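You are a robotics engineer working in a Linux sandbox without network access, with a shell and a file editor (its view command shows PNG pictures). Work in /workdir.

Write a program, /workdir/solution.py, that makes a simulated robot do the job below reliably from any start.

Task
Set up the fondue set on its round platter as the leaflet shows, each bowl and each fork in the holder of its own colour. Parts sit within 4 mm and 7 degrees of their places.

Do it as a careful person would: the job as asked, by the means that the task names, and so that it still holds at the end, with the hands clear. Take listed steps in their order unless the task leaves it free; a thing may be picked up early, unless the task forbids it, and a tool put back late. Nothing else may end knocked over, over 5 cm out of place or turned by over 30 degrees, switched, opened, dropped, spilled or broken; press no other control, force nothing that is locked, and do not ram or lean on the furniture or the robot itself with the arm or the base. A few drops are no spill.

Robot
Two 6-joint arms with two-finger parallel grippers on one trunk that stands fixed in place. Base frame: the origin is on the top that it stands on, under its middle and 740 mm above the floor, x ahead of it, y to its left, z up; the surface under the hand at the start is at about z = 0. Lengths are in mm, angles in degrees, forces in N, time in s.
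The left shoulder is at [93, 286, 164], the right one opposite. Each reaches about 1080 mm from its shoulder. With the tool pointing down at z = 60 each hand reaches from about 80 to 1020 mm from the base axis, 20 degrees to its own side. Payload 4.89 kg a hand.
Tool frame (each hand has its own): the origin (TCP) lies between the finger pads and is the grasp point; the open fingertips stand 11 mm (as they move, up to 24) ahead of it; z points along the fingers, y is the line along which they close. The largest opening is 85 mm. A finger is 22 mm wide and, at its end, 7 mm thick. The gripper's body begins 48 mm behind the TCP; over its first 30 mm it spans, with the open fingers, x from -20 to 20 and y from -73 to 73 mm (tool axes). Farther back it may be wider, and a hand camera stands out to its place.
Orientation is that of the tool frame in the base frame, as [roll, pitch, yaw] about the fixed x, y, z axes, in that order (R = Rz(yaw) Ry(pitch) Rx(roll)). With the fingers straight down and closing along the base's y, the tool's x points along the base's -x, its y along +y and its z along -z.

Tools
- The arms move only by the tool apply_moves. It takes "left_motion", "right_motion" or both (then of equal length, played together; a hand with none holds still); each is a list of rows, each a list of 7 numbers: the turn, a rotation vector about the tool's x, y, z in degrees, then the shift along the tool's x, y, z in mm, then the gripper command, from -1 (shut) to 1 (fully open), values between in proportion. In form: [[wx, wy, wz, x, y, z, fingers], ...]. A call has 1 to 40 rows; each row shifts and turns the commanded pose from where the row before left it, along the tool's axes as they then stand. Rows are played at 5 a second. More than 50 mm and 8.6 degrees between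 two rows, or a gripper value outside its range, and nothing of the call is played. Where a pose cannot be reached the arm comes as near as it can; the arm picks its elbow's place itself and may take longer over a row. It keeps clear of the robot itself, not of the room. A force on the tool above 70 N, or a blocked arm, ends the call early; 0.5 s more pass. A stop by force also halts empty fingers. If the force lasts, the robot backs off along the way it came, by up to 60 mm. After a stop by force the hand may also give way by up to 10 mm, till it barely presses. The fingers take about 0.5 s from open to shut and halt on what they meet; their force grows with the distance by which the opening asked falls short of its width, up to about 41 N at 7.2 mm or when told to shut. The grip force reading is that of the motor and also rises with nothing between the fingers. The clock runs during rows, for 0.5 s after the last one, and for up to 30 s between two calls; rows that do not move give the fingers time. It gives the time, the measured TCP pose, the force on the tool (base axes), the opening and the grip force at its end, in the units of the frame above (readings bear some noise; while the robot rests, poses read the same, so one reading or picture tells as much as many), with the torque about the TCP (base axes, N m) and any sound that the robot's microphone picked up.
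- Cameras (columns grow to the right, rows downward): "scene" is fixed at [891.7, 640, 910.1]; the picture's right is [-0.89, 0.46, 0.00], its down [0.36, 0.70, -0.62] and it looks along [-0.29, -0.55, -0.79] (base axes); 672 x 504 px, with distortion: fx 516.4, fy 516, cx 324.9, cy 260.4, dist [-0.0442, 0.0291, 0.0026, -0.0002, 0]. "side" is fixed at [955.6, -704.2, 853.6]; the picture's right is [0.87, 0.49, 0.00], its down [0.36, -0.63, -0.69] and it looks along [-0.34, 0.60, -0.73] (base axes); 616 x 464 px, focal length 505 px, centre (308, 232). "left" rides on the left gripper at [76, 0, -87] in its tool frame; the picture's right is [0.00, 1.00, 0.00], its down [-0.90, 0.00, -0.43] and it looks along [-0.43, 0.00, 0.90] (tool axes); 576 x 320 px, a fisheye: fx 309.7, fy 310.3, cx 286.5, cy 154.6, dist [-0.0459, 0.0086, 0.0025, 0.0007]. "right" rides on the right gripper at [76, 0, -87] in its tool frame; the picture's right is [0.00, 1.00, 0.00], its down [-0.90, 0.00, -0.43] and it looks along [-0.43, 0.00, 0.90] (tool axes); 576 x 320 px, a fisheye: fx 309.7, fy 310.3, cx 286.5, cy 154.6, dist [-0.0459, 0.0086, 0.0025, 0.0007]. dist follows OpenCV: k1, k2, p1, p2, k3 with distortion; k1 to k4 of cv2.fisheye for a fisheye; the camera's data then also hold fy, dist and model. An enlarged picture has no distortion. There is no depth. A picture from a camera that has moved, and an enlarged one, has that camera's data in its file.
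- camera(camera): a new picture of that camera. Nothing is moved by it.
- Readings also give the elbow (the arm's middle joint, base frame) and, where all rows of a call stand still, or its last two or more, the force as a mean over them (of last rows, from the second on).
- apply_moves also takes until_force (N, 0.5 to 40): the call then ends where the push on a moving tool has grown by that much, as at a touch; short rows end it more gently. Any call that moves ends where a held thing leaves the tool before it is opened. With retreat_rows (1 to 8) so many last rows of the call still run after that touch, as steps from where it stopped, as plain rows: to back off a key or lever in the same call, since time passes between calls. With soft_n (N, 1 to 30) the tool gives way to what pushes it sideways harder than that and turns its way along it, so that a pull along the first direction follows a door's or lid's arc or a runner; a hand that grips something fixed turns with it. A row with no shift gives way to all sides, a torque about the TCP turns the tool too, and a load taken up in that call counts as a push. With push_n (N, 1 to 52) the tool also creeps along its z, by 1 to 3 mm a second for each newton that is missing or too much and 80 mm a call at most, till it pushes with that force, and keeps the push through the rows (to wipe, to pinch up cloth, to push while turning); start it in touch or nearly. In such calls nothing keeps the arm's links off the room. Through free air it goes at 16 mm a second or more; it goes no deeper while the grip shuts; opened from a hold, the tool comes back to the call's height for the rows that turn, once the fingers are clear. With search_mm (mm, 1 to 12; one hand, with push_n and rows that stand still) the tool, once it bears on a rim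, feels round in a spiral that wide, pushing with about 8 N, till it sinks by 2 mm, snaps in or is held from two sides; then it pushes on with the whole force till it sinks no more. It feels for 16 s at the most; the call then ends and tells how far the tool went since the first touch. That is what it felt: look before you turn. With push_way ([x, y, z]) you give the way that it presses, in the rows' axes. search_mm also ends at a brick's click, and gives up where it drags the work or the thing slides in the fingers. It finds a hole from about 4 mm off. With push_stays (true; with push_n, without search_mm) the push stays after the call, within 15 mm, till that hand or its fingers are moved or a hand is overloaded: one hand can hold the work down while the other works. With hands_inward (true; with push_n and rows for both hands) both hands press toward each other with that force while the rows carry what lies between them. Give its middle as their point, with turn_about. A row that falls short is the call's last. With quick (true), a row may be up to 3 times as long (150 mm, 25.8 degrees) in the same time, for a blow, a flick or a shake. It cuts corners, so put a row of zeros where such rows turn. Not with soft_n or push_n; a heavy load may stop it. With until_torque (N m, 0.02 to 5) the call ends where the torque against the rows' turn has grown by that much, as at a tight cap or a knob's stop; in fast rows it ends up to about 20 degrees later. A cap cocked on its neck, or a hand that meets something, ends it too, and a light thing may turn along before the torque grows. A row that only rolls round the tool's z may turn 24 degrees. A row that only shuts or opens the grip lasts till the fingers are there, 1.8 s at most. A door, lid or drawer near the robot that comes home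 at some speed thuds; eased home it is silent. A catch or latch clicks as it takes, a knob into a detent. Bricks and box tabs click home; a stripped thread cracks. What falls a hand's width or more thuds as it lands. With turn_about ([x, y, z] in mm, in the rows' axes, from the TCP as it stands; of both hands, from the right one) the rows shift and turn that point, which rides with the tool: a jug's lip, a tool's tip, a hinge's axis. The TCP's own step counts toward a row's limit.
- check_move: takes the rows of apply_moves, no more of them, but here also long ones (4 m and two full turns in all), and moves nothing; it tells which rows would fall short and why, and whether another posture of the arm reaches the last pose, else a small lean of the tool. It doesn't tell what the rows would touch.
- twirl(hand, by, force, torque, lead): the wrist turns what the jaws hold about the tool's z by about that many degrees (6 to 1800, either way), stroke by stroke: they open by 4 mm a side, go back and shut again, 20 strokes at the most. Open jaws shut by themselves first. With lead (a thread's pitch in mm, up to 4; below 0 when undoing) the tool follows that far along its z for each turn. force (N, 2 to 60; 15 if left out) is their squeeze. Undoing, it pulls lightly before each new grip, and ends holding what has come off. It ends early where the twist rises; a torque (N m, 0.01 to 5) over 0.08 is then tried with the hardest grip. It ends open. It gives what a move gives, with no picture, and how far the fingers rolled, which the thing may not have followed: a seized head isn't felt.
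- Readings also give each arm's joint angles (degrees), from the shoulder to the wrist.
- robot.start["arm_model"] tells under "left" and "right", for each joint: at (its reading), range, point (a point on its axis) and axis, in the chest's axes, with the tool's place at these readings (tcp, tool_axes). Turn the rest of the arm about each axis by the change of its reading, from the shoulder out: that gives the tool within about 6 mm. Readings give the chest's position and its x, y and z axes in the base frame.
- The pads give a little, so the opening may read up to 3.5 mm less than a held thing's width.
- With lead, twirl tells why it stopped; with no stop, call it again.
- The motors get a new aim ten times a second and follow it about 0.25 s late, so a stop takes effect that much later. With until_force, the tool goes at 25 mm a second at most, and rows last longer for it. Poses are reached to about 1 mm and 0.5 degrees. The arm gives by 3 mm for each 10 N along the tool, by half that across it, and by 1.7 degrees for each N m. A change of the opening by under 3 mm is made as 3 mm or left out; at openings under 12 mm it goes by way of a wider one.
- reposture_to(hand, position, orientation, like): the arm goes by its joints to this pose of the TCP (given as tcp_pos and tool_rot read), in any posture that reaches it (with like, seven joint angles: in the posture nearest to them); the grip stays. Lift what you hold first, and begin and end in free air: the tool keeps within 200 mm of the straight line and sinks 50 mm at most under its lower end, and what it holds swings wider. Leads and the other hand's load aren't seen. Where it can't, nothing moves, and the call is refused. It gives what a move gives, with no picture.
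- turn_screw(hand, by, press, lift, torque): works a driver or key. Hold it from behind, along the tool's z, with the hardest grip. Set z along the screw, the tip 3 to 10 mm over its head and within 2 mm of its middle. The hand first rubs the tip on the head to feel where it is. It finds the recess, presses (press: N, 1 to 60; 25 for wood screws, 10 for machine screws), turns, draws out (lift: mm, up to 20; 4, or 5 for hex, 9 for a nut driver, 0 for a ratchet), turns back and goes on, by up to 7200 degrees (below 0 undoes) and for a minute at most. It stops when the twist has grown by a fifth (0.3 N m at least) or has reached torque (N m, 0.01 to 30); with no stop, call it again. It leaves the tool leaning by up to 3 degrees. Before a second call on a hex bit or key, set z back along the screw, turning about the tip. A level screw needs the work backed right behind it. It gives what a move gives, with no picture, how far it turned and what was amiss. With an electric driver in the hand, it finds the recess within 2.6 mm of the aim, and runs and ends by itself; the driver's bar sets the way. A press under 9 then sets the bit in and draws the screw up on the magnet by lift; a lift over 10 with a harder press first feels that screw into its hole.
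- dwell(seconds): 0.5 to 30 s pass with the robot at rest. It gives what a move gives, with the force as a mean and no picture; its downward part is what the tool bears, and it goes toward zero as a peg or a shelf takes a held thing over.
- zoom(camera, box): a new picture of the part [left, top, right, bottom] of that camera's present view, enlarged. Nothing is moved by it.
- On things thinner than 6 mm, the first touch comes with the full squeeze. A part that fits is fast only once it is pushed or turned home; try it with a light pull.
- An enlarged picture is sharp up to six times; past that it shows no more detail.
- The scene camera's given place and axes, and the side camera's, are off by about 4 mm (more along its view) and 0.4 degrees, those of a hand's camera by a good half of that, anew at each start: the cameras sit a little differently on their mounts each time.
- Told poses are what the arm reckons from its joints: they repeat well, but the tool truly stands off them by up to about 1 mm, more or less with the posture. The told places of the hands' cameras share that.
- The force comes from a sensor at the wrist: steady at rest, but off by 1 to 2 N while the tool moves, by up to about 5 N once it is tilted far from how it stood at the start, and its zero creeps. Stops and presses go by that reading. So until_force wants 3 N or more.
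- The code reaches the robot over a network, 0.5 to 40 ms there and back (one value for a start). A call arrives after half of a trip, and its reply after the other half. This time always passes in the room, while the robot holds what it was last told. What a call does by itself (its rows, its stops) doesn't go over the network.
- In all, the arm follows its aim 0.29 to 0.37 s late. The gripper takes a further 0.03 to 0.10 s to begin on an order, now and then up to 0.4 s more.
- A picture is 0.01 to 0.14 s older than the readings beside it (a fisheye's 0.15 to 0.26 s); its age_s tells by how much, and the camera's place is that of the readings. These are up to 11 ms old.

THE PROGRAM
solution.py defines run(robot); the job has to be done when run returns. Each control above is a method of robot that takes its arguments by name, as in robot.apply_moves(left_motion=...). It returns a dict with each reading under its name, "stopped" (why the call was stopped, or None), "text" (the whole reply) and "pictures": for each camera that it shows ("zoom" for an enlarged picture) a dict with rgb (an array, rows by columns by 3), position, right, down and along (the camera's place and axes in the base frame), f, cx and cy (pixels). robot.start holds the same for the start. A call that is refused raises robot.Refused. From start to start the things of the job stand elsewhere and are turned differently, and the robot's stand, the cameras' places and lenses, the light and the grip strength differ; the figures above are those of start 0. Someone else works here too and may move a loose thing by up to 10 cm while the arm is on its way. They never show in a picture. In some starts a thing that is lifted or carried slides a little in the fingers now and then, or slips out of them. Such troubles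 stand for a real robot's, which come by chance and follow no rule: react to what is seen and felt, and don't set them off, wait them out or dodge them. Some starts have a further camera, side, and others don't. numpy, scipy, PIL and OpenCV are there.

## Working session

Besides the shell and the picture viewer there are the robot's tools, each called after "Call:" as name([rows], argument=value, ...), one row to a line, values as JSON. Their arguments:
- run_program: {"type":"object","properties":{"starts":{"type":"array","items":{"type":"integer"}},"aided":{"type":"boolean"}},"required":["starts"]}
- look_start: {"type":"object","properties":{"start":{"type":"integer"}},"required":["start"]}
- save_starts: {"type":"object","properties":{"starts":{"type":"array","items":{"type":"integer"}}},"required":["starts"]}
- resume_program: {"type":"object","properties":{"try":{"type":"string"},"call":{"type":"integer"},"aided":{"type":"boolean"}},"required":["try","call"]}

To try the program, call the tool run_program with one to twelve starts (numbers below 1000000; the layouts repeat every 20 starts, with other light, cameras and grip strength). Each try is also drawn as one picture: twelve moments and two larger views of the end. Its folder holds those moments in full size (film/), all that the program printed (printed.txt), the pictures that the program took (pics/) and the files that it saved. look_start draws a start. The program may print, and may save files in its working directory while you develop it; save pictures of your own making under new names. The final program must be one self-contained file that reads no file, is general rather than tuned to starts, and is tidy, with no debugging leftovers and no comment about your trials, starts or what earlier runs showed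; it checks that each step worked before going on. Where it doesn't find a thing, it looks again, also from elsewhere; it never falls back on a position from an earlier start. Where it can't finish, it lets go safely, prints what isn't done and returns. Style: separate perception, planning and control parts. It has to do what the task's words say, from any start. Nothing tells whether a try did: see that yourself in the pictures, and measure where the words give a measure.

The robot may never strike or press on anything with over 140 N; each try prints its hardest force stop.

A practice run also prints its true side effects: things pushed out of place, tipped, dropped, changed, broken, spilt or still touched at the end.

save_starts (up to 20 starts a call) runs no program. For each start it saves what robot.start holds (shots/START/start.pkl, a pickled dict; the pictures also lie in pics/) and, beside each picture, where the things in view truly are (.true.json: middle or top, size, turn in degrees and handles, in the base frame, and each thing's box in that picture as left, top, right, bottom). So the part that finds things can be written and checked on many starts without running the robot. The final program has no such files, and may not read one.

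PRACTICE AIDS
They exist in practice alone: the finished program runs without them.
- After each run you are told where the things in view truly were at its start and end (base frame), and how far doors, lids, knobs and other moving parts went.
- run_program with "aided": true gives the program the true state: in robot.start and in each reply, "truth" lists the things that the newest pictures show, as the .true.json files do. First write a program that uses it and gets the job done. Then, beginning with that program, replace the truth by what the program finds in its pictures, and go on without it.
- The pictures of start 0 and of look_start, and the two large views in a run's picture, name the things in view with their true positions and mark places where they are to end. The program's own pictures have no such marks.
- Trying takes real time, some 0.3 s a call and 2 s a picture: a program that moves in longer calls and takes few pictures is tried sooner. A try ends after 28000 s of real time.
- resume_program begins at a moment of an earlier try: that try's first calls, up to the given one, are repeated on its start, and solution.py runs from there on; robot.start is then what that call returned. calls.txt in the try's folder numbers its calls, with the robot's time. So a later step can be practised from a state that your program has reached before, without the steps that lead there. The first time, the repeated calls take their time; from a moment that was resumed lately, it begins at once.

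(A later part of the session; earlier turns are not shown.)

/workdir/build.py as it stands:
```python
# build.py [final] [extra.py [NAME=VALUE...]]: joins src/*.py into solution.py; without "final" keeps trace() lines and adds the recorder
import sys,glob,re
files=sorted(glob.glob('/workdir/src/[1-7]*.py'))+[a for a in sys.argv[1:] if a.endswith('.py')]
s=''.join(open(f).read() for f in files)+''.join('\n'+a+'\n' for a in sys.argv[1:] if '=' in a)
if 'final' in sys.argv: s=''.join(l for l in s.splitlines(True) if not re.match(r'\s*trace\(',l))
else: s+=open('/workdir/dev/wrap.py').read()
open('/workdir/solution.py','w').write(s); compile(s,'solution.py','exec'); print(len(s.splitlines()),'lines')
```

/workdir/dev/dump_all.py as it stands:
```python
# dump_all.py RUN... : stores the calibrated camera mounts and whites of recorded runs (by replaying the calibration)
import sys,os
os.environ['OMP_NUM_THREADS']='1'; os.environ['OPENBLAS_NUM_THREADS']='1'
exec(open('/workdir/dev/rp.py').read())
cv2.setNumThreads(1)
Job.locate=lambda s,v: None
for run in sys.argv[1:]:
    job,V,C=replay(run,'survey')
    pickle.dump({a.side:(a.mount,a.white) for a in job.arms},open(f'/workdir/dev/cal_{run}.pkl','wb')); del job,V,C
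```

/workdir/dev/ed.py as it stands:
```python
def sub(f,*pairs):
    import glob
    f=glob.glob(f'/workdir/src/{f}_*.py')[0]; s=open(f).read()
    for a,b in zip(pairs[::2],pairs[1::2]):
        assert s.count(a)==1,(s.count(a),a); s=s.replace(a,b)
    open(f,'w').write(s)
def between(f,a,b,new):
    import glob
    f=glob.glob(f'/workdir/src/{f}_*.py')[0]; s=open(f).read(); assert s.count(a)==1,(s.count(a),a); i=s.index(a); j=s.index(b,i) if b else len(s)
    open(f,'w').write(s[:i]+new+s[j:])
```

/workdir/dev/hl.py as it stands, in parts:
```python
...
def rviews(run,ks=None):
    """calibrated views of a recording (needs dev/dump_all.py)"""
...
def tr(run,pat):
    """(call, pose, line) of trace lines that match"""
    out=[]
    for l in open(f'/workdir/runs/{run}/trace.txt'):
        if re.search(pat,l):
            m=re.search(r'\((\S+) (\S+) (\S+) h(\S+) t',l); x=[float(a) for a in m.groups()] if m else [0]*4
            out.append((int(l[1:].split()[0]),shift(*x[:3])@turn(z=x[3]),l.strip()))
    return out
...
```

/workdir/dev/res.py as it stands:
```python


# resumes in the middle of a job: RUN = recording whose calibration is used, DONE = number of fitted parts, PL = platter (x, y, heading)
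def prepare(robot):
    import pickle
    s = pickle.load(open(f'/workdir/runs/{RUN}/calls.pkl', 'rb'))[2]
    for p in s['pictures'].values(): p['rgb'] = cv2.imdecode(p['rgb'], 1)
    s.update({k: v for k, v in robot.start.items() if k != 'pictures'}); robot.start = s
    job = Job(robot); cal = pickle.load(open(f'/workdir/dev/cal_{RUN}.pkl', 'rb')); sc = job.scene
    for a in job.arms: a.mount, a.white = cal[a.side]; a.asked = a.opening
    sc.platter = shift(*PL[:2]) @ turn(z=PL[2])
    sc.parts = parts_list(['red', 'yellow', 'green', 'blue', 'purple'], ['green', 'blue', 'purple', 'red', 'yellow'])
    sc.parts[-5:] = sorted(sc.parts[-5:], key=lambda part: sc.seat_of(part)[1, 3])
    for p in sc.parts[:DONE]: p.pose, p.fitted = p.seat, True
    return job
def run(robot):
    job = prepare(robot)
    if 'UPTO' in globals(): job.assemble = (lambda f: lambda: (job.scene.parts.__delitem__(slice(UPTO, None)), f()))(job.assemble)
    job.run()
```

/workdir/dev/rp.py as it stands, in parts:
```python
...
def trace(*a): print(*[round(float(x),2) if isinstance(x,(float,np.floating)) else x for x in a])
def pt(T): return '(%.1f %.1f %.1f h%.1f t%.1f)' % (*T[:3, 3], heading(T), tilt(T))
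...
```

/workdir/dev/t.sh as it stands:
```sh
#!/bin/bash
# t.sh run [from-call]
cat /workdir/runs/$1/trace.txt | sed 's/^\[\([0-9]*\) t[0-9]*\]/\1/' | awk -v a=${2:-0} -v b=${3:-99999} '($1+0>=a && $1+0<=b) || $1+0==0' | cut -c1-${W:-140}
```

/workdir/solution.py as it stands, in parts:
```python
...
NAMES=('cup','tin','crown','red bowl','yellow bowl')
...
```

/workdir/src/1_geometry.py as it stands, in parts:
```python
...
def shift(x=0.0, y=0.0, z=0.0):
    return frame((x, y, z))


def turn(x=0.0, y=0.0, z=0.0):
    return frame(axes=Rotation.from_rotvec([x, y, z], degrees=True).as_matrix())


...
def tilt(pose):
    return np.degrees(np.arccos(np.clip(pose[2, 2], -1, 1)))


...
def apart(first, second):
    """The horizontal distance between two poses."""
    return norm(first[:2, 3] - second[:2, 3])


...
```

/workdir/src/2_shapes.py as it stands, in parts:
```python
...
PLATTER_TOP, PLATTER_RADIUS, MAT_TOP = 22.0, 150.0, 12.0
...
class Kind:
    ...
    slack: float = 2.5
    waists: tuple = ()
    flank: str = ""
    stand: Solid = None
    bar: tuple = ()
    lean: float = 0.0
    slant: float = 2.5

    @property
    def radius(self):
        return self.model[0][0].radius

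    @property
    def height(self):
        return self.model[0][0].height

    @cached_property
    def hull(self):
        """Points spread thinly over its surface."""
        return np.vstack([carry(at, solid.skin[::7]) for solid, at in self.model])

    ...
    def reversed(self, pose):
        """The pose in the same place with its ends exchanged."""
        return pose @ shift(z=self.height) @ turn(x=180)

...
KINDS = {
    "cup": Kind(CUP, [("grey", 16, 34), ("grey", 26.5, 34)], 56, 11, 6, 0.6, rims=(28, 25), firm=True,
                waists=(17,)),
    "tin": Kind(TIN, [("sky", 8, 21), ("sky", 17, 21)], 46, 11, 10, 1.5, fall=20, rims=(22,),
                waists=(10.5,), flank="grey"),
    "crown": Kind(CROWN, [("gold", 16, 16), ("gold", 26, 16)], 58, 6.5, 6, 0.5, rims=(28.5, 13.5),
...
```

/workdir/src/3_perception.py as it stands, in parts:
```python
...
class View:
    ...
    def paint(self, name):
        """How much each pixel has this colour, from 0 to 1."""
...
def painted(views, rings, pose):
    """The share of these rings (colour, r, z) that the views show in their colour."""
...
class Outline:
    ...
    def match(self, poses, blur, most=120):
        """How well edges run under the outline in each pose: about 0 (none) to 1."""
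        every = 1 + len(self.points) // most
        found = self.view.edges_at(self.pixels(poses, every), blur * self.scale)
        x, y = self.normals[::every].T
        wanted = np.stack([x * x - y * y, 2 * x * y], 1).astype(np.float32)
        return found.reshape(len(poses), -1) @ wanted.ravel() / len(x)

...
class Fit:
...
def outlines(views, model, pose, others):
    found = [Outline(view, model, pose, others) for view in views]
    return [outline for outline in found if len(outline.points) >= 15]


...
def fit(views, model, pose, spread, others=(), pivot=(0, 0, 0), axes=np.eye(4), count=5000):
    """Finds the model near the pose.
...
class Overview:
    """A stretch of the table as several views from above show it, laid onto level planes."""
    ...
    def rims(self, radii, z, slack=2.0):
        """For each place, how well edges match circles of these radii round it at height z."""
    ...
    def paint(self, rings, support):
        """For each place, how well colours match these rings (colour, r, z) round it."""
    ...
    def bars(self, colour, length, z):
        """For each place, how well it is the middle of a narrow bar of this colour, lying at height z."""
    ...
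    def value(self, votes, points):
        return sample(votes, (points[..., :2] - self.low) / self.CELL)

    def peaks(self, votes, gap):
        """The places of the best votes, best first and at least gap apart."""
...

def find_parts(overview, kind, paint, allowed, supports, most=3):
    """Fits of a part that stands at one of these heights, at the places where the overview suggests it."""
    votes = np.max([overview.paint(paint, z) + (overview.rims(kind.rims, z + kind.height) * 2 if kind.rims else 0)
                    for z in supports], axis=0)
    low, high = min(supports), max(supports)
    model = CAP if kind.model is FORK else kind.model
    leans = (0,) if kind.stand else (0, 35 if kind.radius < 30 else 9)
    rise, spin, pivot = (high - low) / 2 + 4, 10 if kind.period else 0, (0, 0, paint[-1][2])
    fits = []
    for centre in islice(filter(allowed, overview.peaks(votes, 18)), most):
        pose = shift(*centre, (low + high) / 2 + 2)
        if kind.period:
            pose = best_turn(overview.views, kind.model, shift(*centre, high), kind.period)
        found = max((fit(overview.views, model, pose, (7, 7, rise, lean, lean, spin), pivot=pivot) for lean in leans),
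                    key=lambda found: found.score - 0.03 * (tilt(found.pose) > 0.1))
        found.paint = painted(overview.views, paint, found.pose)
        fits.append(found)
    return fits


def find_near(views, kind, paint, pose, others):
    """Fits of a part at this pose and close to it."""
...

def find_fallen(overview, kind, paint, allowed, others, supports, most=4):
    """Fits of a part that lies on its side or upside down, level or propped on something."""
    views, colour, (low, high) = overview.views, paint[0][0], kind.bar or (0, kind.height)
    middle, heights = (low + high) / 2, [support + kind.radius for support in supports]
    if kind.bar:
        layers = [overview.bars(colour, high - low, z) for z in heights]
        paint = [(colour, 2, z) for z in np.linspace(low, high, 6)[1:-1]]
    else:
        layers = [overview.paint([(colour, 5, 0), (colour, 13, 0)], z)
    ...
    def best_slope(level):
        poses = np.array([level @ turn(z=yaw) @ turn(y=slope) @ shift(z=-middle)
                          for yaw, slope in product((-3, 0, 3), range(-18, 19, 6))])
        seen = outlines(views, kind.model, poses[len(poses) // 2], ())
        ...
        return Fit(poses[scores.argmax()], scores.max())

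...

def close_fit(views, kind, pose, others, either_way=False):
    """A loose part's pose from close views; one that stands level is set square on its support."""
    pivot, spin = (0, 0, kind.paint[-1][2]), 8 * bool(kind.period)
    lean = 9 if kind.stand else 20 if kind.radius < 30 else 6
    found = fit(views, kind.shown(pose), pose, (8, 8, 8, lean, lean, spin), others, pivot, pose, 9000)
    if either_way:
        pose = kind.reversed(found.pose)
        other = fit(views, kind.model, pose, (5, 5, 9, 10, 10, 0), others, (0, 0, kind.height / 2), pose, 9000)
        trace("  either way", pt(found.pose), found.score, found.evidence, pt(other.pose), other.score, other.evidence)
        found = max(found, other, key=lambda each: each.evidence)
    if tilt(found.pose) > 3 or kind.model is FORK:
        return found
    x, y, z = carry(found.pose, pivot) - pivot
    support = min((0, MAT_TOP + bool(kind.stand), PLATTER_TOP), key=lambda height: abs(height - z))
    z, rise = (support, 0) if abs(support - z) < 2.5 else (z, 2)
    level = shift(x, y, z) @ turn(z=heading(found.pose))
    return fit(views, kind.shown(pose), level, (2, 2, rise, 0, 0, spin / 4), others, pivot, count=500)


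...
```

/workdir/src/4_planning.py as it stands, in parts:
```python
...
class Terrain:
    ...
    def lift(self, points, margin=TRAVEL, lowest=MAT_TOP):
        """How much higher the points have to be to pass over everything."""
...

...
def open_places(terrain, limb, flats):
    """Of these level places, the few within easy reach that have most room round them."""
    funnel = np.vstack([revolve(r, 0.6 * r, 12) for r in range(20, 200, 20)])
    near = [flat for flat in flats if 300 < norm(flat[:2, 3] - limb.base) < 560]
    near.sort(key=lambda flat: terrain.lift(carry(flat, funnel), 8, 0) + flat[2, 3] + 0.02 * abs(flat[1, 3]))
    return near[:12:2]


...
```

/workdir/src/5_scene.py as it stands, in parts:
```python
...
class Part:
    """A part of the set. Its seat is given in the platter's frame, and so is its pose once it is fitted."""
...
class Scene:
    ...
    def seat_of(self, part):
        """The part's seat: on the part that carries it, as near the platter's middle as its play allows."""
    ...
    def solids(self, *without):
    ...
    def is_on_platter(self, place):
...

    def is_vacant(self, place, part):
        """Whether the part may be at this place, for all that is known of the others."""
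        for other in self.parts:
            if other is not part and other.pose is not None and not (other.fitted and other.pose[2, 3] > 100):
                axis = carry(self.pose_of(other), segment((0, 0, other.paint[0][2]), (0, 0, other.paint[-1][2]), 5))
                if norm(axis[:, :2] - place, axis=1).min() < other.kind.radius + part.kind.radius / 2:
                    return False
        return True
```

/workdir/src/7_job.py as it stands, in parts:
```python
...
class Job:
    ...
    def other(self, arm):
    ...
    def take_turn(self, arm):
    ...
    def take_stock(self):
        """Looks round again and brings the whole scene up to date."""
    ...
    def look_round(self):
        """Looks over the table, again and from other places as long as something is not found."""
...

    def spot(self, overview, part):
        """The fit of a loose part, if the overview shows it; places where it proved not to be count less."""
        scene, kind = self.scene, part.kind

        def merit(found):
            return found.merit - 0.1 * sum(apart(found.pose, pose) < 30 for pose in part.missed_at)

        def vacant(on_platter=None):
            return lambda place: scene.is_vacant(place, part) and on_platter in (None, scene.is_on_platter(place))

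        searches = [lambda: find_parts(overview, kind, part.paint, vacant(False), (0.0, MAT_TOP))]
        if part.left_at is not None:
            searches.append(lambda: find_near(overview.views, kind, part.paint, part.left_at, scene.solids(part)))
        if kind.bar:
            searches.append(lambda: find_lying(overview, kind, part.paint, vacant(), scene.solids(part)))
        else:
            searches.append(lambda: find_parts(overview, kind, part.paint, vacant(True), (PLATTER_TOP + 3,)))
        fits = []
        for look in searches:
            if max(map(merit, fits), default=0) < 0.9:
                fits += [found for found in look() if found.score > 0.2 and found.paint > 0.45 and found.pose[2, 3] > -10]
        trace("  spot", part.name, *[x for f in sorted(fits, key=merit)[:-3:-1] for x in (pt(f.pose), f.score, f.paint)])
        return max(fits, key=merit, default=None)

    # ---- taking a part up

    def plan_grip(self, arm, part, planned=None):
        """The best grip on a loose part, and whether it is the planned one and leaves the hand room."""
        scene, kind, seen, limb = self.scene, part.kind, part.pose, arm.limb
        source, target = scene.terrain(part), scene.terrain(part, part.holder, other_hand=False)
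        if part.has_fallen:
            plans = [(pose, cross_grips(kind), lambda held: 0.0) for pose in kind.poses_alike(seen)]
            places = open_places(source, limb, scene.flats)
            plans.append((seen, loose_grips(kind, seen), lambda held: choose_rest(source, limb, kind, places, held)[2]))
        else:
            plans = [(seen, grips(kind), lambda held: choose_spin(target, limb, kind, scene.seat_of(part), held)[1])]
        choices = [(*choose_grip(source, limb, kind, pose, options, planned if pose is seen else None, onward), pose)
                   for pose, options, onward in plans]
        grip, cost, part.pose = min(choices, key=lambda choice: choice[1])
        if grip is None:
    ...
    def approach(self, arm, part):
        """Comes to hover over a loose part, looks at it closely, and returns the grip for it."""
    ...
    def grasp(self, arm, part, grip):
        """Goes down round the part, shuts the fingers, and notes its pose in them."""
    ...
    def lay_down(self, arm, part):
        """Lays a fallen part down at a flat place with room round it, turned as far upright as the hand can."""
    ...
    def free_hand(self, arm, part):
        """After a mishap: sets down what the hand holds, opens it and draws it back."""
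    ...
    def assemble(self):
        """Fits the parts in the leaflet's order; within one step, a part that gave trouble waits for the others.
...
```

View /workdir/v/a.png

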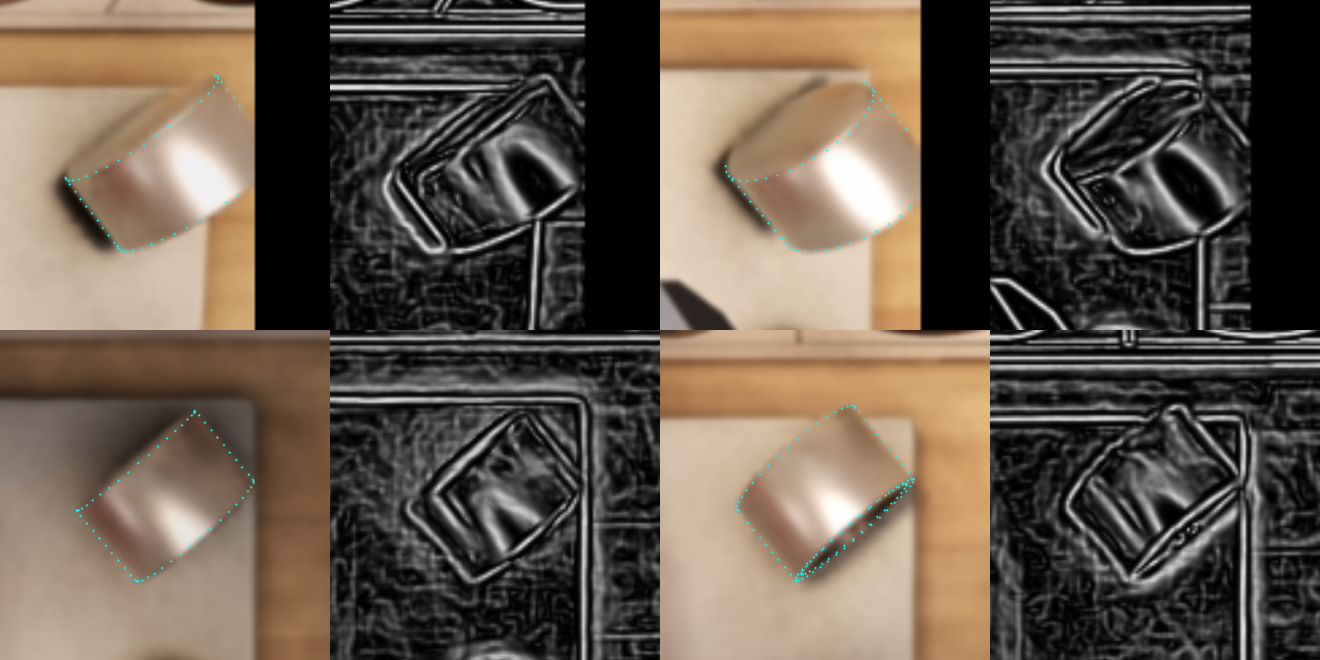

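```bash
cd /workdir && cat > /tmp/e.py <<'E'
exec(open('/workdir/dev/ed.py').read())
between(3,'def find_fallen(','def close_fit(','''def best_slope(views, model, level, middle):
    """The pose of a lying part, a little turned and sloped from this level one, that matches the views best."""
    poses = np.array([level @ turn(x=yaw) @ turn(y=slope) @ shift(z=-middle)
                      for yaw, slope in product((-3, 0, 3), range(-18, 19, 6))])
    seen = outlines(views, model, poses[len(poses) // 2], ())
    scores = sum((outline.match(poses, 2.5) for outline in seen), np.zeros(len(poses))) / (len(seen) + 1)
    return Fit(poses[scores.argmax()], scores.max())


def find_fallen(overview, kind, colour, allowed, others, supports, most=4):
    """Fits of a part that lies on its side or upside down, level or propped on something."""
    views, (low, high) = overview.views, kind.bar or (0, kind.height)
    middle, heights = (low + high) / 2, np.add(supports, kind.radius)
    if kind.bar:
        rings = [(colour, 2, z) for z in np.linspace(low, high, 6)[1:-1]]
        layers = [overview.bars(colour, high - low, z) for z in heights]
    else:
        rings = [(colour, share * kind.radius, middle) for share in (0.55, 0.75)]
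        layers = [overview.paint(rings, z - middle) + 4 * overview.rims([kind.radius - 3, middle], z, 3)
                  for z in heights]
    fits = []
    for centre in islice(filter(allowed, overview.peaks(np.max(layers, axis=0), 25)), most):
        if kind.bar:
            z = heights[np.argmax([overview.value(layer, centre[None]) for layer in layers])]
            ways = product([z], range(0, 360, 9), (90, 55) if z > 40 else (90,))
        else:
            ways = product(heights, range(0, 360, 20), (90,))
        guesses = [best_slope(views, kind.model, shift(*centre, z) @ turn(z=angle) @ turn(y=slant), middle)
                   for z, angle, slant in ways]
        poses = [guess.pose for guess in sorted(guesses, key=lambda guess: -guess.score)[:3]]
        poses += [] if kind.bar else [kind.reversed(shift(*centre, np.mean(supports)))]
        for pose in poses:
            spread = (12, 6, 10, 5, 8, 0) if kind.bar else (9, 9, 12, 10, 10, 0)
            fits.append(fit(views, kind.model, pose, spread, others, (0, 0, middle), pose))
            fits[-1].paint = painted(views, rings, fits[-1].pose)
    return fits


def find_flats(overview):
    """Level places well inside the table's edges: those where the bare grey mat shows all round."""
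    places = np.array(list(product(range(440, 661, 20), range(-400, 401, 20))))
    shares = overview.value(overview.paint([("grey", r, 0) for r in (12, 24, 36)], MAT_TOP), places)
    return [shift(*place, MAT_TOP) for place in places[shares > 0.9]]


''')
sub(5,'''    @property
    def fallen_paint(self):
        return [(self.kind.flank or colour, r, z) for colour, r, z in self.paint]

''','')
sub(4,'''8, 0) + flat[2, 3] + 0.02 * abs(flat[1, 3]))
    return near[:12:2]''','''8, 0))
    return near[:18:3]''')
between(7,'    def spot(self','    # ---- taking a part up','''    def spot(self, overview, part):
        """The fit of a loose part, if the overview shows it; places where it proved not to be count less."""
        def merit(found):
            return found.merit - 0.1 * sum(apart(found.pose, pose) < 30 for pose in part.missed_at)

        best = None
        for count, fits in enumerate(self.searches(overview, part)):
            fits = [found for found in fits if found.score > 0.2 and found.paint > 0.45 and found.pose[2, 3] > -10]
            trace("  spot", part.name, count, *[x for f in sorted(fits, key=merit)[:-3:-1] for x in (pt(f.pose), f.score, f.paint)])
            best = max(fits + [best] * bool(best), key=merit, default=None)
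            if best and merit(best) > (0.95 if part.upset else 0.7):
                break
        return best

    def searches(self, overview, part):
        """Fits of a loose part, from one search after the other: first where it is most likely."""
        scene, kind, others = self.scene, part.kind, self.scene.solids(part)
        low, raised = (0.0, MAT_TOP, PLATTER_TOP + 3), np.arange(40.0, 141, 20)

        def vacant(on_platter=None):
            return lambda place: scene.is_vacant(place, part) and on_platter in (None, scene.is_on_platter(place))

        def anywhere(place):
            return scene.is_vacant(place, part, 12)

        yield find_parts(overview, kind, part.paint, vacant(False), low[:2])
        for pose in [scene.seat_of(part)] + [part.left_at] * (part.left_at is not None):
            yield find_near(overview.views, kind, part.paint, pose, others)
        if not kind.bar:
            yield find_parts(overview, kind, part.paint, vacant(True), low[2:], others)
        if kind.waists:
            yield find_fallen(overview, kind, kind.flank or part.paint[0][0], vacant(), others, low)
        if kind.bar:
            yield find_fallen(overview, kind, part.paint[0][0], anywhere, others, raised)
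        else:
            for supports in raised.reshape(-1, 2):
                yield find_parts(overview, kind, part.paint, anywhere, supports, others)

''')
sub(5,'''    def is_vacant(self, place, part):
        """Whether the part may be at this place, for all that is known of the others."""
''','''    def is_vacant(self, place, part, gap=np.inf):
        """Whether the part may be at this place: clear of the others, or at least this far from their middles."""
''','''.min() < other.kind.radius + part.kind.radius / 2:''','''.min() < min(gap, other.kind.radius + part.kind.radius / 2):''')
sub(3,'def find_parts(overview, kind, paint, allowed, supports, most=3):','def find_parts(overview, kind, paint, allowed, supports, others=(), most=3):',
'''    leans = (0,) if kind.stand else (0, 35 if kind.radius < 30 else 9)
''','''    leans = (0,) if kind.stand else (0, 35) if kind.radius < 30 else (0, 9, 25) if others else (0, 9)
''',
'''fit(overview.views, model, pose, (7, 7, rise, lean, lean, spin), pivot=pivot) for lean in leans),''','''fit(overview.views, model, pose, (7, 7, rise, lean, lean, spin), others, pivot) for lean in leans),''')
E
python3 /tmp/e.py
cat > /tmp/a.py <<'E'
exec(open('/workdir/dev/hl.py').read())
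V=rviews('034_start14',set(range(102,130))); ov=Overview(list(V.values()))
for name,col,ok in(('cup','grey',lambda p:p[1]<-170),('bowl','yellow',lambda p:True)):
    t=time.time(); F=find_fallen(ov,KINDS[name],col,ok,(),(0,12,25),most=5); print(name,time.time()-t)
    for i in range(0,len(F),4):
        f=max(F[i:i+4],key=lambda f:f.score); print('  ',pt(f.pose@shift(z=17)),f.pose[:3,2],'%.2f %.2f %d'%(f.score,f.paint,f.evidence),np.round([g.score for g in F[i:i+4]],2))
fl={(int(f[0,3]),int(f[1,3])):int(f[2,3]) for f in find_flats(ov)}
for x in range(440,661,20): print(''.join({0:'t',12:'M',None:'.'}[fl.get((x,y))] for y in range(-400,401,20)))
E
python3 /tmp/a.py
```

```text
cup 13.49949312210083
   (420.2 -203.0 37.5 h39.3 t85.1) [0.77 0.63 0.09] 0.30 0.99 15 [0.18 0.18 0.3  0.2 ]
   (421.4 -214.9 30.9 h180.0 t176.6) [ 0.06 -0.   -1.  ] 0.16 0.95 -24 [0.11 0.12 0.15 0.16]
   (604.1 -247.5 34.6 h-180.0 t176.7) [ 0.    0.06 -1.  ] 0.15 0.98 -31 [0.12 0.1  0.12 0.15]
   (640.0 -224.3 28.0 h180.0 t177.6) [-0.01  0.04 -1.  ] 0.12 0.97 -33 [0.11 0.1  0.12 0.12]
   (658.5 -279.7 26.3 h-46.6 t71.7) [ 0.65 -0.69  0.31] 0.12 0.99 -38 [0.1  0.12 0.1  0.1 ]
bowl 13.359491109848022
   (588.6 396.5 37.1 h-104.9 t77.8) [-0.25 -0.94  0.21] 0.40 0.84 75 [0.4  0.4  0.35 0.25]
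   (530.5 -104.5 31.1 h-179.7 t168.4) [ 0.06  0.19 -0.98] 0.44 0.00 34 [0.18 0.18 0.16 0.44]
   (539.3 122.8 33.7 h179.7 t169.3) [ 0.07 -0.17 -0.98] 0.46 0.00 33 [0.13 0.13 0.16 0.46]
   (454.3 12.2 22.8 h180.0 t177.9) [-0.02  0.03 -1.  ] 0.26 0.00 3 [0.21 0.16 0.21 0.26]
   (664.3 -68.4 29.7 h-179.1 t165.6) [ 0.18  0.17 -0.97] 0.31 0.00 9 [0.24 0.22 0.21 0.31]
MMM....MMMM.................MMMMMMMMMMMMM
MMMM..MMMMM..................MMMMMMMMMMMM
MMMM..MMM....................MMMMMMMMMMMM
MMMMMMMMM.....................MMMMMMMMMMM
.MMM.MMMM......................MMMMMMMMMM
..MMMMMM.........................MMMMMMMM
.MMMMM...........................MMMMMM..
MMMM.............................MMMMM...
MMMM...MM......................MMMMMMM...
MMMM..MMM......................MMMMMMMM..
MMM...MMMM.....................MMMMMMMMM.
MMMM..MMM......................MMMMMMMMM.
```

```bash
cd /workdir && cat > /tmp/a.py <<'E'
import glob,re,collections,numpy as np
D=collections.defaultdict(list)
for f in glob.glob('/workdir/runs/0[23][1235]_*/trace.txt'):
    for l in open(f):
        m=re.match(r'\[5\d .*spot (.*?) \(.*?\) ([\d.]+) ([\d.]+)',l)
        if m: D[m[1].split()[-1]].append((float(m[2]),float(m[3])))
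for k,v in D.items():
    v=np.array(v); m=v[:,0]+.6*v[:,1]; print(k,len(v),'score',np.percentile(v[:,0],[0,10,50]).round(2),'paint',np.percentile(v[:,1],[0,10,50]).round(2),'merit',np.percentile(m,[0,10,50]).round(2))
E
python3 /tmp/a.py
```

```text
guard 24 score [0.35 0.39 0.42] paint [0.99 1.   1.  ] merit [0.95 0.99 1.01]
trivet 24 score [0.49 0.51 0.55] paint [0.99 0.99 1.  ] merit [1.09 1.11 1.14]
pan 24 score [0.46 0.49 0.55] paint [0.75 0.78 0.86] merit [0.92 0.96 1.07]
crown 24 score [0.34 0.42 0.46] paint [0.87 0.97 0.99] merit [0.86 1.01 1.06]
bowl 120 score [0.34 0.41 0.5 ] paint [0.66 0.84 0.92] merit [0.81 0.94 1.05]
tin 24 score [0.41 0.42 0.44] paint [0.8  0.8  0.82] merit [0.91 0.91 0.94]
leg 72 score [0.45 0.5  0.56] paint [1. 1. 1.] merit [1.05 1.1  1.16]
fork 120 score [0.32 0.36 0.41] paint [0.87 0.98 0.99] merit [0.88 0.94 1.  ]
cup 24 score [0.29 0.33 0.36] paint [0.89 0.99 1.  ] merit [0.85 0.93 0.95]
```

```bash
cd /workdir && cat > /tmp/e.py <<'E'
exec(open('/workdir/dev/ed.py').read())
between(7,'    def spot(self','    def searches(','''    def spot(self, overview, part):
        """The fit of a loose part, if the overview shows it; unlikely places, and those tried in vain, count less."""
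        best, most = None, 0.0
        for rank, fits in enumerate(self.searches(overview, part)):
            for found in fits:
                misses = sum(apart(found.pose, pose) < 30 for pose in part.missed_at)
                merit = found.merit - 0.1 * misses - 0.015 * rank
                if merit > most and found.score > 0.2 and found.paint > 0.45 and found.pose[2, 3] > -10:
                    best, most = found, merit
                    trace("  spot", part.name, rank, pt(found.pose), found.score, found.paint)
            if most > (0.92 if part.upset else 0.75):
                break
        return best

''')
E
python3 /tmp/e.py; python3 dev/dump_all.py 033_start209 >/dev/null; W=150 dev/t.sh 033_start209 90 160 | grep -v "spot\|there"
cat > /tmp/a.py <<'E'
exec(open('/workdir/dev/hl.py').read())
import sys
for run in ('033_start209','025_start14','025_start6','025_start8','022_start4'):
    L=[(n,T,l) for n,T,l in tr(run,'inspect (cup|tin|crown|red bowl|yellow bowl)')]
    V=rviews(run,{k for n,_,_ in L for k in(n-2,n)})
    for n,T,l in L:
        name=l.split('inspect ')[1].split(' (')[0]; kind=KINDS[name.split()[-1]]
        print(run,n,name,end=' '); f=close_fit([V[n-2],V[n]],kind,T,(),True)
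E
python3 /tmp/a.py
```

```text
92   platter (543.6 7.7 -0.3 h-0.1 t0.0) [43.9 54.7]
92   holder [-0.1 -0.2] 0.58
92   free (0.4 -0.1 -1.3 h-0.0 t1.1) 0.76
92   verify (0.1 -0.8 -0.2 h0.0 t0.0) 0.74 0.98
92 grip crown (656.6 -466.5 34.5 h-90.1 t1.1) 10.9
96 inspect crown (656.4 -462.9 7.1 h0.1 t19.1) [63.2 60.2] 0.99
96 grip crown (656.5 -466.7 33.4 h-89.9 t0.9) 5.96
98 at grip False [ 0.  -0.2 -0.6]
99   confirm (0.0 0.3 0.3 h-0.0 t0.0) 0.57 0.98
101 lifted 57.6
101 seat (539.8 3.7 76.4 h44.6 t19.9) 2.16
102 MISHAP crown the right hand fell short by 435 mm (stopped in row 7 (right hand): the held thing left the tool; the commanded pose is now the measu
135 stock (543.5 7.7 -0.3 h-0.2 t0.0) 0.41
135 grip crown (643.3 -512.9 30.8 h-60.0 t10.0) 4.97
139 inspect crown (644.2 -513.8 -4.9 h0.0 t0.0) [56.7 54. ] 0.93
139 grip crown (643.0 -511.6 21.4 h-60.0 t10.0) 1.78
141 at grip False [0.3 0.8 0. ]
142   confirm (0.1 0.2 -0.8 h0.0 t0.1) 0.4 0.76
144 lifted 58.0
144 seat (541.3 5.4 76.0 h45.1 t10.0) 2.2
147   held [-0.5  0.2  0.5] [ 0.   0.3 -0. ] 0.29 [-5.6  0.1 -0.3] [-0.1 -1.4  0. ] 0.33
147   platter (543.7 7.8 0.2 h-0.2 t0.0) [41.6 38.2]
147   holder [-0.1 -0.4] 0.44
149     gap True [ 0.2 -0.5  2.2]
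154   platter (543.6 8.0 -0.2 h-0.2 t0.0) [40.5 41.2]
154   holder [-0.4 -1.3] 0.35
154   free (-1.8 1.8 -1.5 h-0.2 t6.5) 0.51
154   verify (-0.9 0.2 0.1 h0.0 t0.0) 0.47 0.74
156 grip leg (680.1 381.4 74.0 h75.0 t10.0) 4.89
160 inspect leg (679.7 384.5 13.0 h-0.0 t0.0) [63.6 64.2] 1.0
160 grip leg (679.7 381.6 79.8 h90.0 t10.0) 4.75
033_start209 58 cup   either way (422.6 -207.9 11.7 h0.0 t0.1) 0.55 66.03 (422.6 -207.8 46.2 h-180.0 t180.0) 0.55 44.38
033_start209 77 tin   either way (515.0 -188.6 11.3 h0.0 t0.7) 0.66 75.53 (515.4 -187.8 31.4 h-180.0 t177.1) 0.67 45.0
033_start209 96 crown   either way (656.4 -462.9 7.1 h0.1 t19.1) 0.62 63.18 (656.2 -469.9 27.4 h-179.9 t161.0) 0.34 21.26
033_start209 139 crown   either way (644.4 -514.2 -5.4 h-0.0 t0.6) 0.55 51.46 (644.5 -514.4 16.2 h180.0 t179.9) 0.58 85.61
033_start209 244 red bowl   either way (507.1 214.9 11.9 h-0.0 t0.2) 0.61 62.4 (503.6 217.1 55.2 h179.4 t167.8) 0.5 27.93
033_start209 263 yellow bowl   either way (613.8 387.9 11.8 h-0.0 t0.3) 0.69 85.72 (613.0 386.7 50.0 h-179.6 t168.7) 0.57 38.67
025_start14 58 cup   either way (423.0 -208.3 12.4 h0.0 t0.3) 0.52 60.28 (423.1 -208.2 46.9 h-180.0 t179.8) 0.55 43.55
025_start14 77 tin   either way (510.4 -205.0 12.1 h0.0 t0.5) 0.65 71.84 (511.3 -204.2 31.7 h-180.0 t177.0) 0.66 44.76
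025_start14 96 crown   either way (726.6 -386.6 8.4 h0.2 t20.1) 0.54 42.22 (730.9 -386.7 22.2 h179.8 t163.9) 0.26 2.47
025_start14 197 red bowl   either way (506.3 214.3 12.4 h0.0 t0.1) 0.76 90.74 (503.5 216.5 55.2 h179.4 t168.3) 0.59 37.81
025_start14 216 yellow bowl   either way (584.3 378.9 12.0 h0.0 t0.1) 0.77 102.44 (584.1 377.9 49.0 h-179.5 t168.4) 0.59 42.21
025_start6 58 cup   either way (422.7 -208.0 13.0 h0.0 t0.4) 0.52 59.45 (422.9 -208.0 47.6 h180.0 t179.8) 0.53 41.21
025_start6 77 tin   either way (499.0 -222.1 12.8 h0.0 t0.7) 0.63 67.17 (499.8 -221.2 32.6 h-180.0 t176.8) 0.64 41.27
025_start6 96 crown   either way (672.6 -468.6 7.6 h-0.1 t16.7) 0.58 57.52 (673.0 -473.4 21.6 h179.9 t163.1) 0.27 4.85
025_start6 197 red bowl   either way (507.1 213.9 12.0 h-0.0 t0.2) 0.65 69.65 (504.2 216.1 54.8 h179.4 t168.3) 0.5 27.41
025_start6 216 yellow bowl   either way (615.1 336.9 12.0 h0.0 t0.3) 0.71 85.42 (611.7 334.5 54.1 h-179.4 t167.5) 0.5 30.15
025_start8 58 cup   either way (422.8 -208.1 11.9 h0.0 t0.1) 0.58 73.53 (422.8 -208.1 46.4 h-180.0 t180.0) 0.61 52.46
025_start8 77 tin   either way (509.7 -205.1 11.8 h0.0 t0.5) 0.68 77.58 (510.2 -204.6 32.4 h-180.0 t177.1) 0.68 46.05
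025_start8 96 crown   either way (716.4 -455.8 7.9 h-3.9 t20.0) 0.6 59.5 (720.3 -461.9 28.2 h176.2 t160.5) 0.3 10.64
025_start8 197 red bowl   either way (507.2 214.0 12.2 h-0.0 t0.2) 0.74 83.82 (504.5 216.3 54.9 h179.4 t168.4) 0.54 31.92
025_start8 216 yellow bowl   either way (592.3 333.8 11.8 h-0.0 t0.2) 0.74 91.36 (590.4 331.5 52.5 h-179.7 t170.1) 0.49 28.26
022_start4 58 cup   either way (423.5 -208.2 11.9 h0.0 t0.1) 0.59 70.68 (423.5 -208.2 46.4 h180.0 t179.9) 0.58 46.27
022_start4 77 tin   either way (510.9 -205.0 11.6 h0.0 t0.3) 0.74 87.63 (511.8 -204.3 31.1 h-180.0 t176.9) 0.75 53.27
022_start4 96 crown   either way (713.0 -415.1 12.6 h-0.0 t0.9) 0.66 68.48 (711.3 -413.3 33.3 h179.8 t173.5) 0.36 26.84
022_start4 198 red bowl   either way (506.6 214.3 12.1 h0.0 t0.2) 0.63 65.3 (503.7 216.5 55.0 h179.4 t168.5) 0.5 27.92
022_start4 217 yellow bowl   either way (559.6 316.1 11.9 h0.0 t0.3) 0.69 81.15 (557.3 315.4 50.6 h-179.9 t173.3) 0.46 25.47
```

```bash
cd /workdir && cat > dev/j6.py <<'E'


def run(robot):
    """turns round parts upside down by laying them down, then lets the job recover them"""
    global restings
    job = prepare(robot); job.take_stock(); sc = job.scene; plain = restings; fallen = Part.has_fallen
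    parts = [p for p in sc.parts if p.name in NAMES]
    Part.has_fallen = property(lambda s: True)
    for _ in range(3):
        for part in parts:
            if part.pose is None or tilt(part.pose) > 150: continue
            def restings(kind, held):
                return sorted([(180 - w[0], w[1], w[2]) for w in plain(kind, held)], key=lambda w: w[0])
            arm = min(job.arms, key=lambda arm: norm(part.pose[:2, 3] - arm.limb.base))
            try:
                job.take_turn(arm); grip = job.approach(arm, part); job.grasp(arm, part, grip); job.lift(arm, part); job.lay_down(arm, part)
                part.pose = part.left_at; trace('LAID', part.name)
            except Mishap as m:
                trace('MISHAP', part.name, m)
                with suppress(Mishap): job.free_hand(arm, part)
            part.upset = True
        trace('SWEEP'); job.look_round()
        if all(p.pose is not None and tilt(p.pose) > 150 for p in parts): break
    restings, Part.has_fallen = plain, fallen
    trace('RECOVER')
    sc.parts = [p for p in sc.parts if p.fitted] + parts + [p for p in sc.parts if not p.fitted and p not in parts]
    install = job.install
    def stop(part):
        if part not in parts: raise SystemExit
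        install(part)
    job.install = stop
    with suppress(SystemExit): job.assemble()
E
python3 build.py dev/res.py dev/j6.py "RUN='025_start14'" DONE=0 "PL=(572.4,8,-2.2)" "NAMES=('cup','tin','crown','yellow bowl')"
```

```text
2042 lines
```

Call:
resume_program(try="025_start14", call=54, aided=true)

```text
start 14: the program ran to its end; ended at 1386 s after 581 calls; force stops 0; side effects: none; picture: runs/035_start14/film.png
truly, at the start (base frame, mm): fondue platter middle [573.0, 8.0, 41.0], turned 88.0 degrees; burner cup middle [423.0, -208.0, 29.0], turned 90.0 degrees; fuel gel tin middle [510.0, -205.0, 23.0], turned 90.0 degrees; burner crown middle [729.0, -386.0, 15.0], turned -104.0 degrees; trivet leg middle [680.0, 292.0, 59.0], turned 90.0 degrees; trivet leg middle [680.0, 338.0, 59.0], turned 90.0 degrees; trivet leg middle [680.0, 384.0, 59.0], turned 90.0 degrees; trivet ring middle [633.0, -255.0, 17.0], turned 90.0 degrees; fondue pan middle [475.0, -365.0, 48.0], turned 135.0 degrees; splash guard middle [465.0, 355.0, 25.0], turned 90.0 degrees; sauce bowl middle [507.0, 214.0, 30.0], turned 90.0 degrees; fondue fork middle [629.0, 442.0, 119.0], turned 90.0 degrees; sauce bowl middle [585.0, 379.0, 30.0], turned 103.0 degrees; fondue fork middle [553.0, 442.0, 119.0], turned 90.0 degrees; sauce bowl middle [680.0, 214.0, 30.0], turned 90.0 degrees; fondue fork middle [705.0, 442.0, 119.0], turned 90.0 degrees
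truly, at the end (base frame, mm): fondue platter middle [573.0, 8.0, 41.0], turned 88.0 degrees; burner cup middle [573.0, 8.0, 39.0], turned 22.0 degrees; fuel gel tin middle [574.0, 8.0, 37.0], turned 179.0 degrees; burner crown middle [573.0, 7.0, 58.0], turned 67.0 degrees; trivet leg middle [680.0, 292.0, 59.0], turned 90.0 degrees; trivet leg middle [680.0, 338.0, 59.0], turned 90.0 degrees; trivet leg middle [680.0, 384.0, 59.0], turned 90.0 degrees; trivet ring middle [633.0, -255.0, 17.0], turned 90.0 degrees; fondue pan middle [474.0, -366.0, 48.0], turned 135.0 degrees; splash guard middle [465.0, 355.0, 25.0], turned 90.0 degrees; sauce bowl middle [509.0, 214.0, 30.0], turned 90.0 degrees; fondue fork middle [629.0, 442.0, 119.0], turned 90.0 degrees; sauce bowl middle [433.0, 189.0, 38.0], turned 120.0 degrees; fondue fork middle [553.0, 442.0, 119.0], turned 90.0 degrees; sauce bowl middle [680.0, 214.0, 30.0], turned 90.0 degrees; fondue fork middle [705.0, 442.0, 119.0], turned 90.0 degrees
tin: it is not where it was seen
tin: there is no room to take hold of it
tin: there is no room to take hold of it
calls 581 sim 1385.9 cpu 923
```

```bash
cd /workdir && W=150 dev/t.sh 035_start14 31 | grep -v "spot \(leg\|triv\|pan\|guard\|.* fork\|red\|green\|blue\|purple\)\|there?\|platter\|holder\|held\|free\|confirm\|at grip\|lifted\|stock\|either" | head -120
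```

```text
34 inspect cup (422.5 -208.4 12.0 h-0.0 t0.0) [53.4 52.7] 0.96
34 grip cup (422.5 -200.7 38.2 h-90.0 t40.0) 85.59
40 lay down (444.2 -225.8 44.5 h20.0 t98.0) (469.2 -216.6 48.5 h20.0 t58.1) 2.08
42     laid True [ 0.7 -0.2  0. ]
44 LAID cup
44 grip tin (516.0 -203.4 40.1 h15.0 t40.0) 120.21
48 inspect tin (510.2 -205.2 12.0 h0.0 t0.0) [70.3 63.3] 0.99
48 grip tin (516.9 -203.4 40.0 h15.0 t40.0) 115.21
54 lay down (594.8 -389.0 34.6 h60.0 t80.0) (608.0 -366.2 45.4 h-120.0 t39.9) 1.1
57     laid True [ 0.4 -0.4  0.4]
59 LAID tin
59 grip crown (726.2 -386.1 29.2 h-0.1 t19.2) 82.55
63 inspect crown (726.8 -386.3 8.1 h0.2 t19.9) [51.8 55.1] 0.99
63 grip crown (726.5 -386.2 29.2 h0.2 t20.1) 85.99
69 lay down (509.8 -243.7 42.7 h20.0 t98.0) (529.9 -236.4 47.3 h20.0 t57.8) 5.47
71     laid True [-0.3  0.3  0.1]
73 LAID crown
75 grip yellow bowl (578.6 373.7 48.5 h45.0 t40.0) 102.48
79 inspect yellow bowl (584.4 379.0 12.0 h0.0 t0.0) [73.2 78.3] 0.95
79 grip yellow bowl (578.8 373.4 48.8 h45.0 t40.0) 97.48
85 lay down (465.6 209.3 44.3 h-160.0 t98.0) (430.8 196.6 46.6 h-160.0 t57.7) 15.07
88     laid True [-0.3  0.   0. ]
90 LAID yellow bowl
90 SWEEP
118   spot crown 0 (485.4 -260.9 12.6 h0.0 t0.0) 0.48 0.63
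118   spot yellow bowl 0 (455.1 203.7 8.6 h0.0 t0.0) 0.21 0.47
118   spot yellow bowl 4 (475.2 210.7 32.3 h-162.8 t82.5) 0.36 0.94
118   spot yellow bowl 4 (474.1 209.9 35.3 h-164.1 t80.0) 0.36 0.95
118   spot tin 4 (453.0 -209.6 44.6 h-22.2 t88.1) 0.24 0.92
118   spot tin 4 (603.7 -364.6 34.3 h-118.3 t89.6) 0.3 0.85
118   spot tin 4 (412.9 160.5 31.7 h89.8 t92.9) 0.36 0.99
118   spot cup 4 (476.4 -216.4 37.3 h156.6 t98.1) 0.23 0.86
118   spot cup 4 (470.3 -213.2 32.0 h153.8 t86.3) 0.22 0.92
118   spot cup 4 (439.5 -205.5 41.6 h-20.4 t91.5) 0.37 0.97
118 grip cup (453.8 -210.8 53.0 h-20.4 t8.5) 34.89
122 inspect cup (471.5 -217.3 39.8 h159.7 t88.7) [43.4 38.5] 0.83
122 grip cup (457.7 -212.2 51.9 h159.7 t11.3) 39.9
128 lay down (591.6 -407.0 56.0 h40.0 t140.0) (606.1 -394.9 52.5 h40.0 t39.8) 0.1
130     laid True [ 0.5 -0.1 -0.6]
132 LAID cup
134 grip tin (410.6 160.8 40.2 h-89.4 t48.8) 1151.2
138 inspect tin (411.3 163.4 31.0 h90.0 t102.0) [38.3 13.3] 0.0
138 MISHAP tin it is not where it was seen
143 grip crown (485.4 -253.2 37.1 h-90.0 t30.0) 103.15
147 inspect crown (485.1 -260.7 12.0 h-0.0 t0.0) [63.6 65.4] 0.95
147 grip crown (485.1 -253.0 36.4 h-90.0 t30.0) 98.15
153 lay down (509.2 -220.0 39.2 h-0.0 t80.0) (531.7 -220.0 51.2 h-0.0 t50.1) 0.04
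155     laid True [ 0.4 -0.1 -0.3]
157 LAID crown
159 grip yellow bowl (450.1 203.1 52.1 h-164.1 t10.0) 39.01
163 inspect yellow bowl (474.1 209.4 34.4 h-163.6 t77.5) [57.  65.5] 0.77
163 grip yellow bowl (450.9 202.6 52.2 h-163.6 t12.5) 34.37
169 lay down (436.9 242.6 56.6 h80.0 t140.0) (441.6 269.2 43.1 h80.0 t50.0) 2.94
172     laid True [ 0.1 -0.3  0.7]
174 LAID yellow bowl
174 SWEEP
202   spot crown 0 (489.9 -216.5 12.0 h0.0 t0.0) 0.55 1.0
202   spot yellow bowl 2 (437.3 248.6 52.4 h79.9 t142.0) 0.2 0.55
202   spot yellow bowl 4 (437.2 262.0 53.3 h-179.6 t167.1) 0.52 0.93
202   spot tin 4 (605.7 -407.8 25.8 h93.5 t90.5) 0.2 0.99
202   spot tin 4 (607.8 -386.9 33.7 h-86.3 t93.4) 0.21 0.99
202   spot tin 4 (608.2 -386.5 25.7 h-87.3 t97.5) 0.21 0.99
202   spot tin 4 (609.2 -391.5 35.6 h180.0 t179.7) 0.26 0.99
202   spot tin 4 (620.0 -361.3 34.9 h180.0 t177.2) 0.32 1.0
202   spot cup 0 (603.1 -404.0 17.3 h0.4 t12.4) 0.26 0.99
202   spot cup 4 (682.3 -412.6 24.2 h-89.6 t79.4) 0.35 0.99
202 grip cup (681.9 -427.1 39.1 h-89.6 t10.8) 56.82
206 inspect cup (684.5 -412.3 15.2 h-89.3 t70.8) [51.1  8.3] 0.82
206 MISHAP cup it is not where it was seen
209 grip crown (486.1 -209.7 36.4 h-60.0 t30.0) 115.58
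213 inspect crown (490.2 -216.5 12.0 h0.0 t0.0) [76.3 68. ] 0.99
213 grip crown (486.3 -209.7 36.4 h-60.0 t30.0) 110.58
219 lay down (531.7 -287.0 39.2 h40.0 t80.0) (549.1 -272.4 50.8 h40.0 t50.0) 12.86
221     laid True [0.5 0.3 0.6]
223 LAID crown
223 SWEEP
253   spot crown 0 (529.6 -280.4 12.2 h-0.0 t0.0) 0.49 0.88
253   spot yellow bowl 0 (442.2 274.9 11.6 h2.3 t26.9) 0.33 0.51
253   spot yellow bowl 4 (437.0 261.8 52.5 h-179.6 t167.2) 0.55 0.93
253   spot tin 4 (606.6 -390.2 31.7 h-179.9 t175.7) 0.24 0.99
253   spot tin 4 (598.1 -426.3 34.5 h-89.9 t85.5) 0.42 0.99
253   spot cup 0 (608.1 -392.4 24.3 h3.0 t29.3) 0.42 1.0
253 RECOVER
253 grip cup (604.7 -403.9 53.4 h47.5 t12.8) 86.62
257 inspect cup (608.6 -392.5 25.3 h3.1 t29.7) [54.6 49.4] 0.97
257 grip cup (605.2 -404.3 54.3 h47.6 t13.1) 81.17
262 seat (574.8 11.6 53.0 h57.7 t19.7) 12.1
267     gap True [ 0.2 -0.3 -0.2]
272   verify (-0.0 -0.3 0.2 h0.0 t0.0) 0.58 0.98
272 grip tin (598.0 -442.7 47.8 h90.1 t25.5) 44.77
276 inspect tin (598.3 -434.6 37.1 h-90.2 t102.7) [62.3 14.4] 0.0
276 MISHAP tin it is not where it was seen
309   spot crown 0 (529.7 -280.6 12.2 h0.0 t0.0) 0.53 0.84
309   spot yellow bowl 4 (436.8 261.7 52.8 h-179.5 t167.0) 0.51 0.91
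309   spot tin 4 (620.4 -359.8 37.7 h179.8 t167.8) 0.39 0.99
309 grip tin (622.1 -366.0 40.6 h104.8 t18.0) 95.69
313 inspect tin (620.4 -358.8 31.6 h179.9 t179.1) [51.6 60.3] 0.0
313 grip tin (622.8 -350.2 36.7 h-105.0 t29.4) 103.1
317 inspect tin (620.0 -358.6 12.0 h-0.0 t0.0) [44.5 40.5] 0.0
317 grip tin (620.0 -358.6 44.8 h60.0 t0.0) 5.02
321 inspect tin (620.4 -358.7 31.0 h180.0 t178.1) [57.7 61.3] 0.0
321 grip tin (622.7 -350.2 36.2 h-105.0 t28.1) 102.49
325 inspect tin (620.0 -358.5 12.0 h-0.0 t0.0) [43.5 39.8] 0.0
325 grip tin (620.0 -358.5 44.8 h60.0 t0.0) 5.02
325 MISHAP tin there is no room to take hold of it
358   spot crown 0 (529.7 -280.8 12.2 h-0.0 t0.0) 0.53 0.84
358   spot yellow bowl 0 (441.0 275.2 11.6 h1.5 t26.2) 0.33 0.54
358   spot yellow bowl 4 (436.7 261.8 53.2 h-179.6 t166.9) 0.55 0.93
358   spot tin 4 (615.9 -354.1 44.2 h-52.9 t106.6) 0.2 1.0
358   spot tin 4 (617.5 -349.8 40.9 h-56.7 t114.0) 0.22 1.0
358   spot tin 4 (621.8 -359.6 35.4 h-179.9 t171.7) 0.36 1.0
358 grip tin (623.3 -351.1 40.8 h-105.2 t27.6) 112.73
362 inspect tin (620.1 -358.4 12.0 h-0.1 t0.0) [46.6 40.8] 0.0
362 grip tin (620.1 -358.4 44.8 h59.9 t0.0) 5.04
366 inspect tin (620.2 -358.8 31.4 h179.9 t178.2) [55.1 60.6] 0.0
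366 grip tin (622.5 -350.4 36.7 h-105.1 t28.2) 102.55
370 inspect tin (620.1 -358.4 12.0 h-0.1 t0.0) [43.5 40.1] 0.0
370 grip tin (620.1 -358.4 44.8 h59.9 t0.0) 5.04
374 inspect tin (620.3 -358.8 31.4 h179.9 t178.4) [56.6 57.8] 0.0
374 grip tin (622.6 -350.3 36.6 h-105.1 t28.5) 102.63
```

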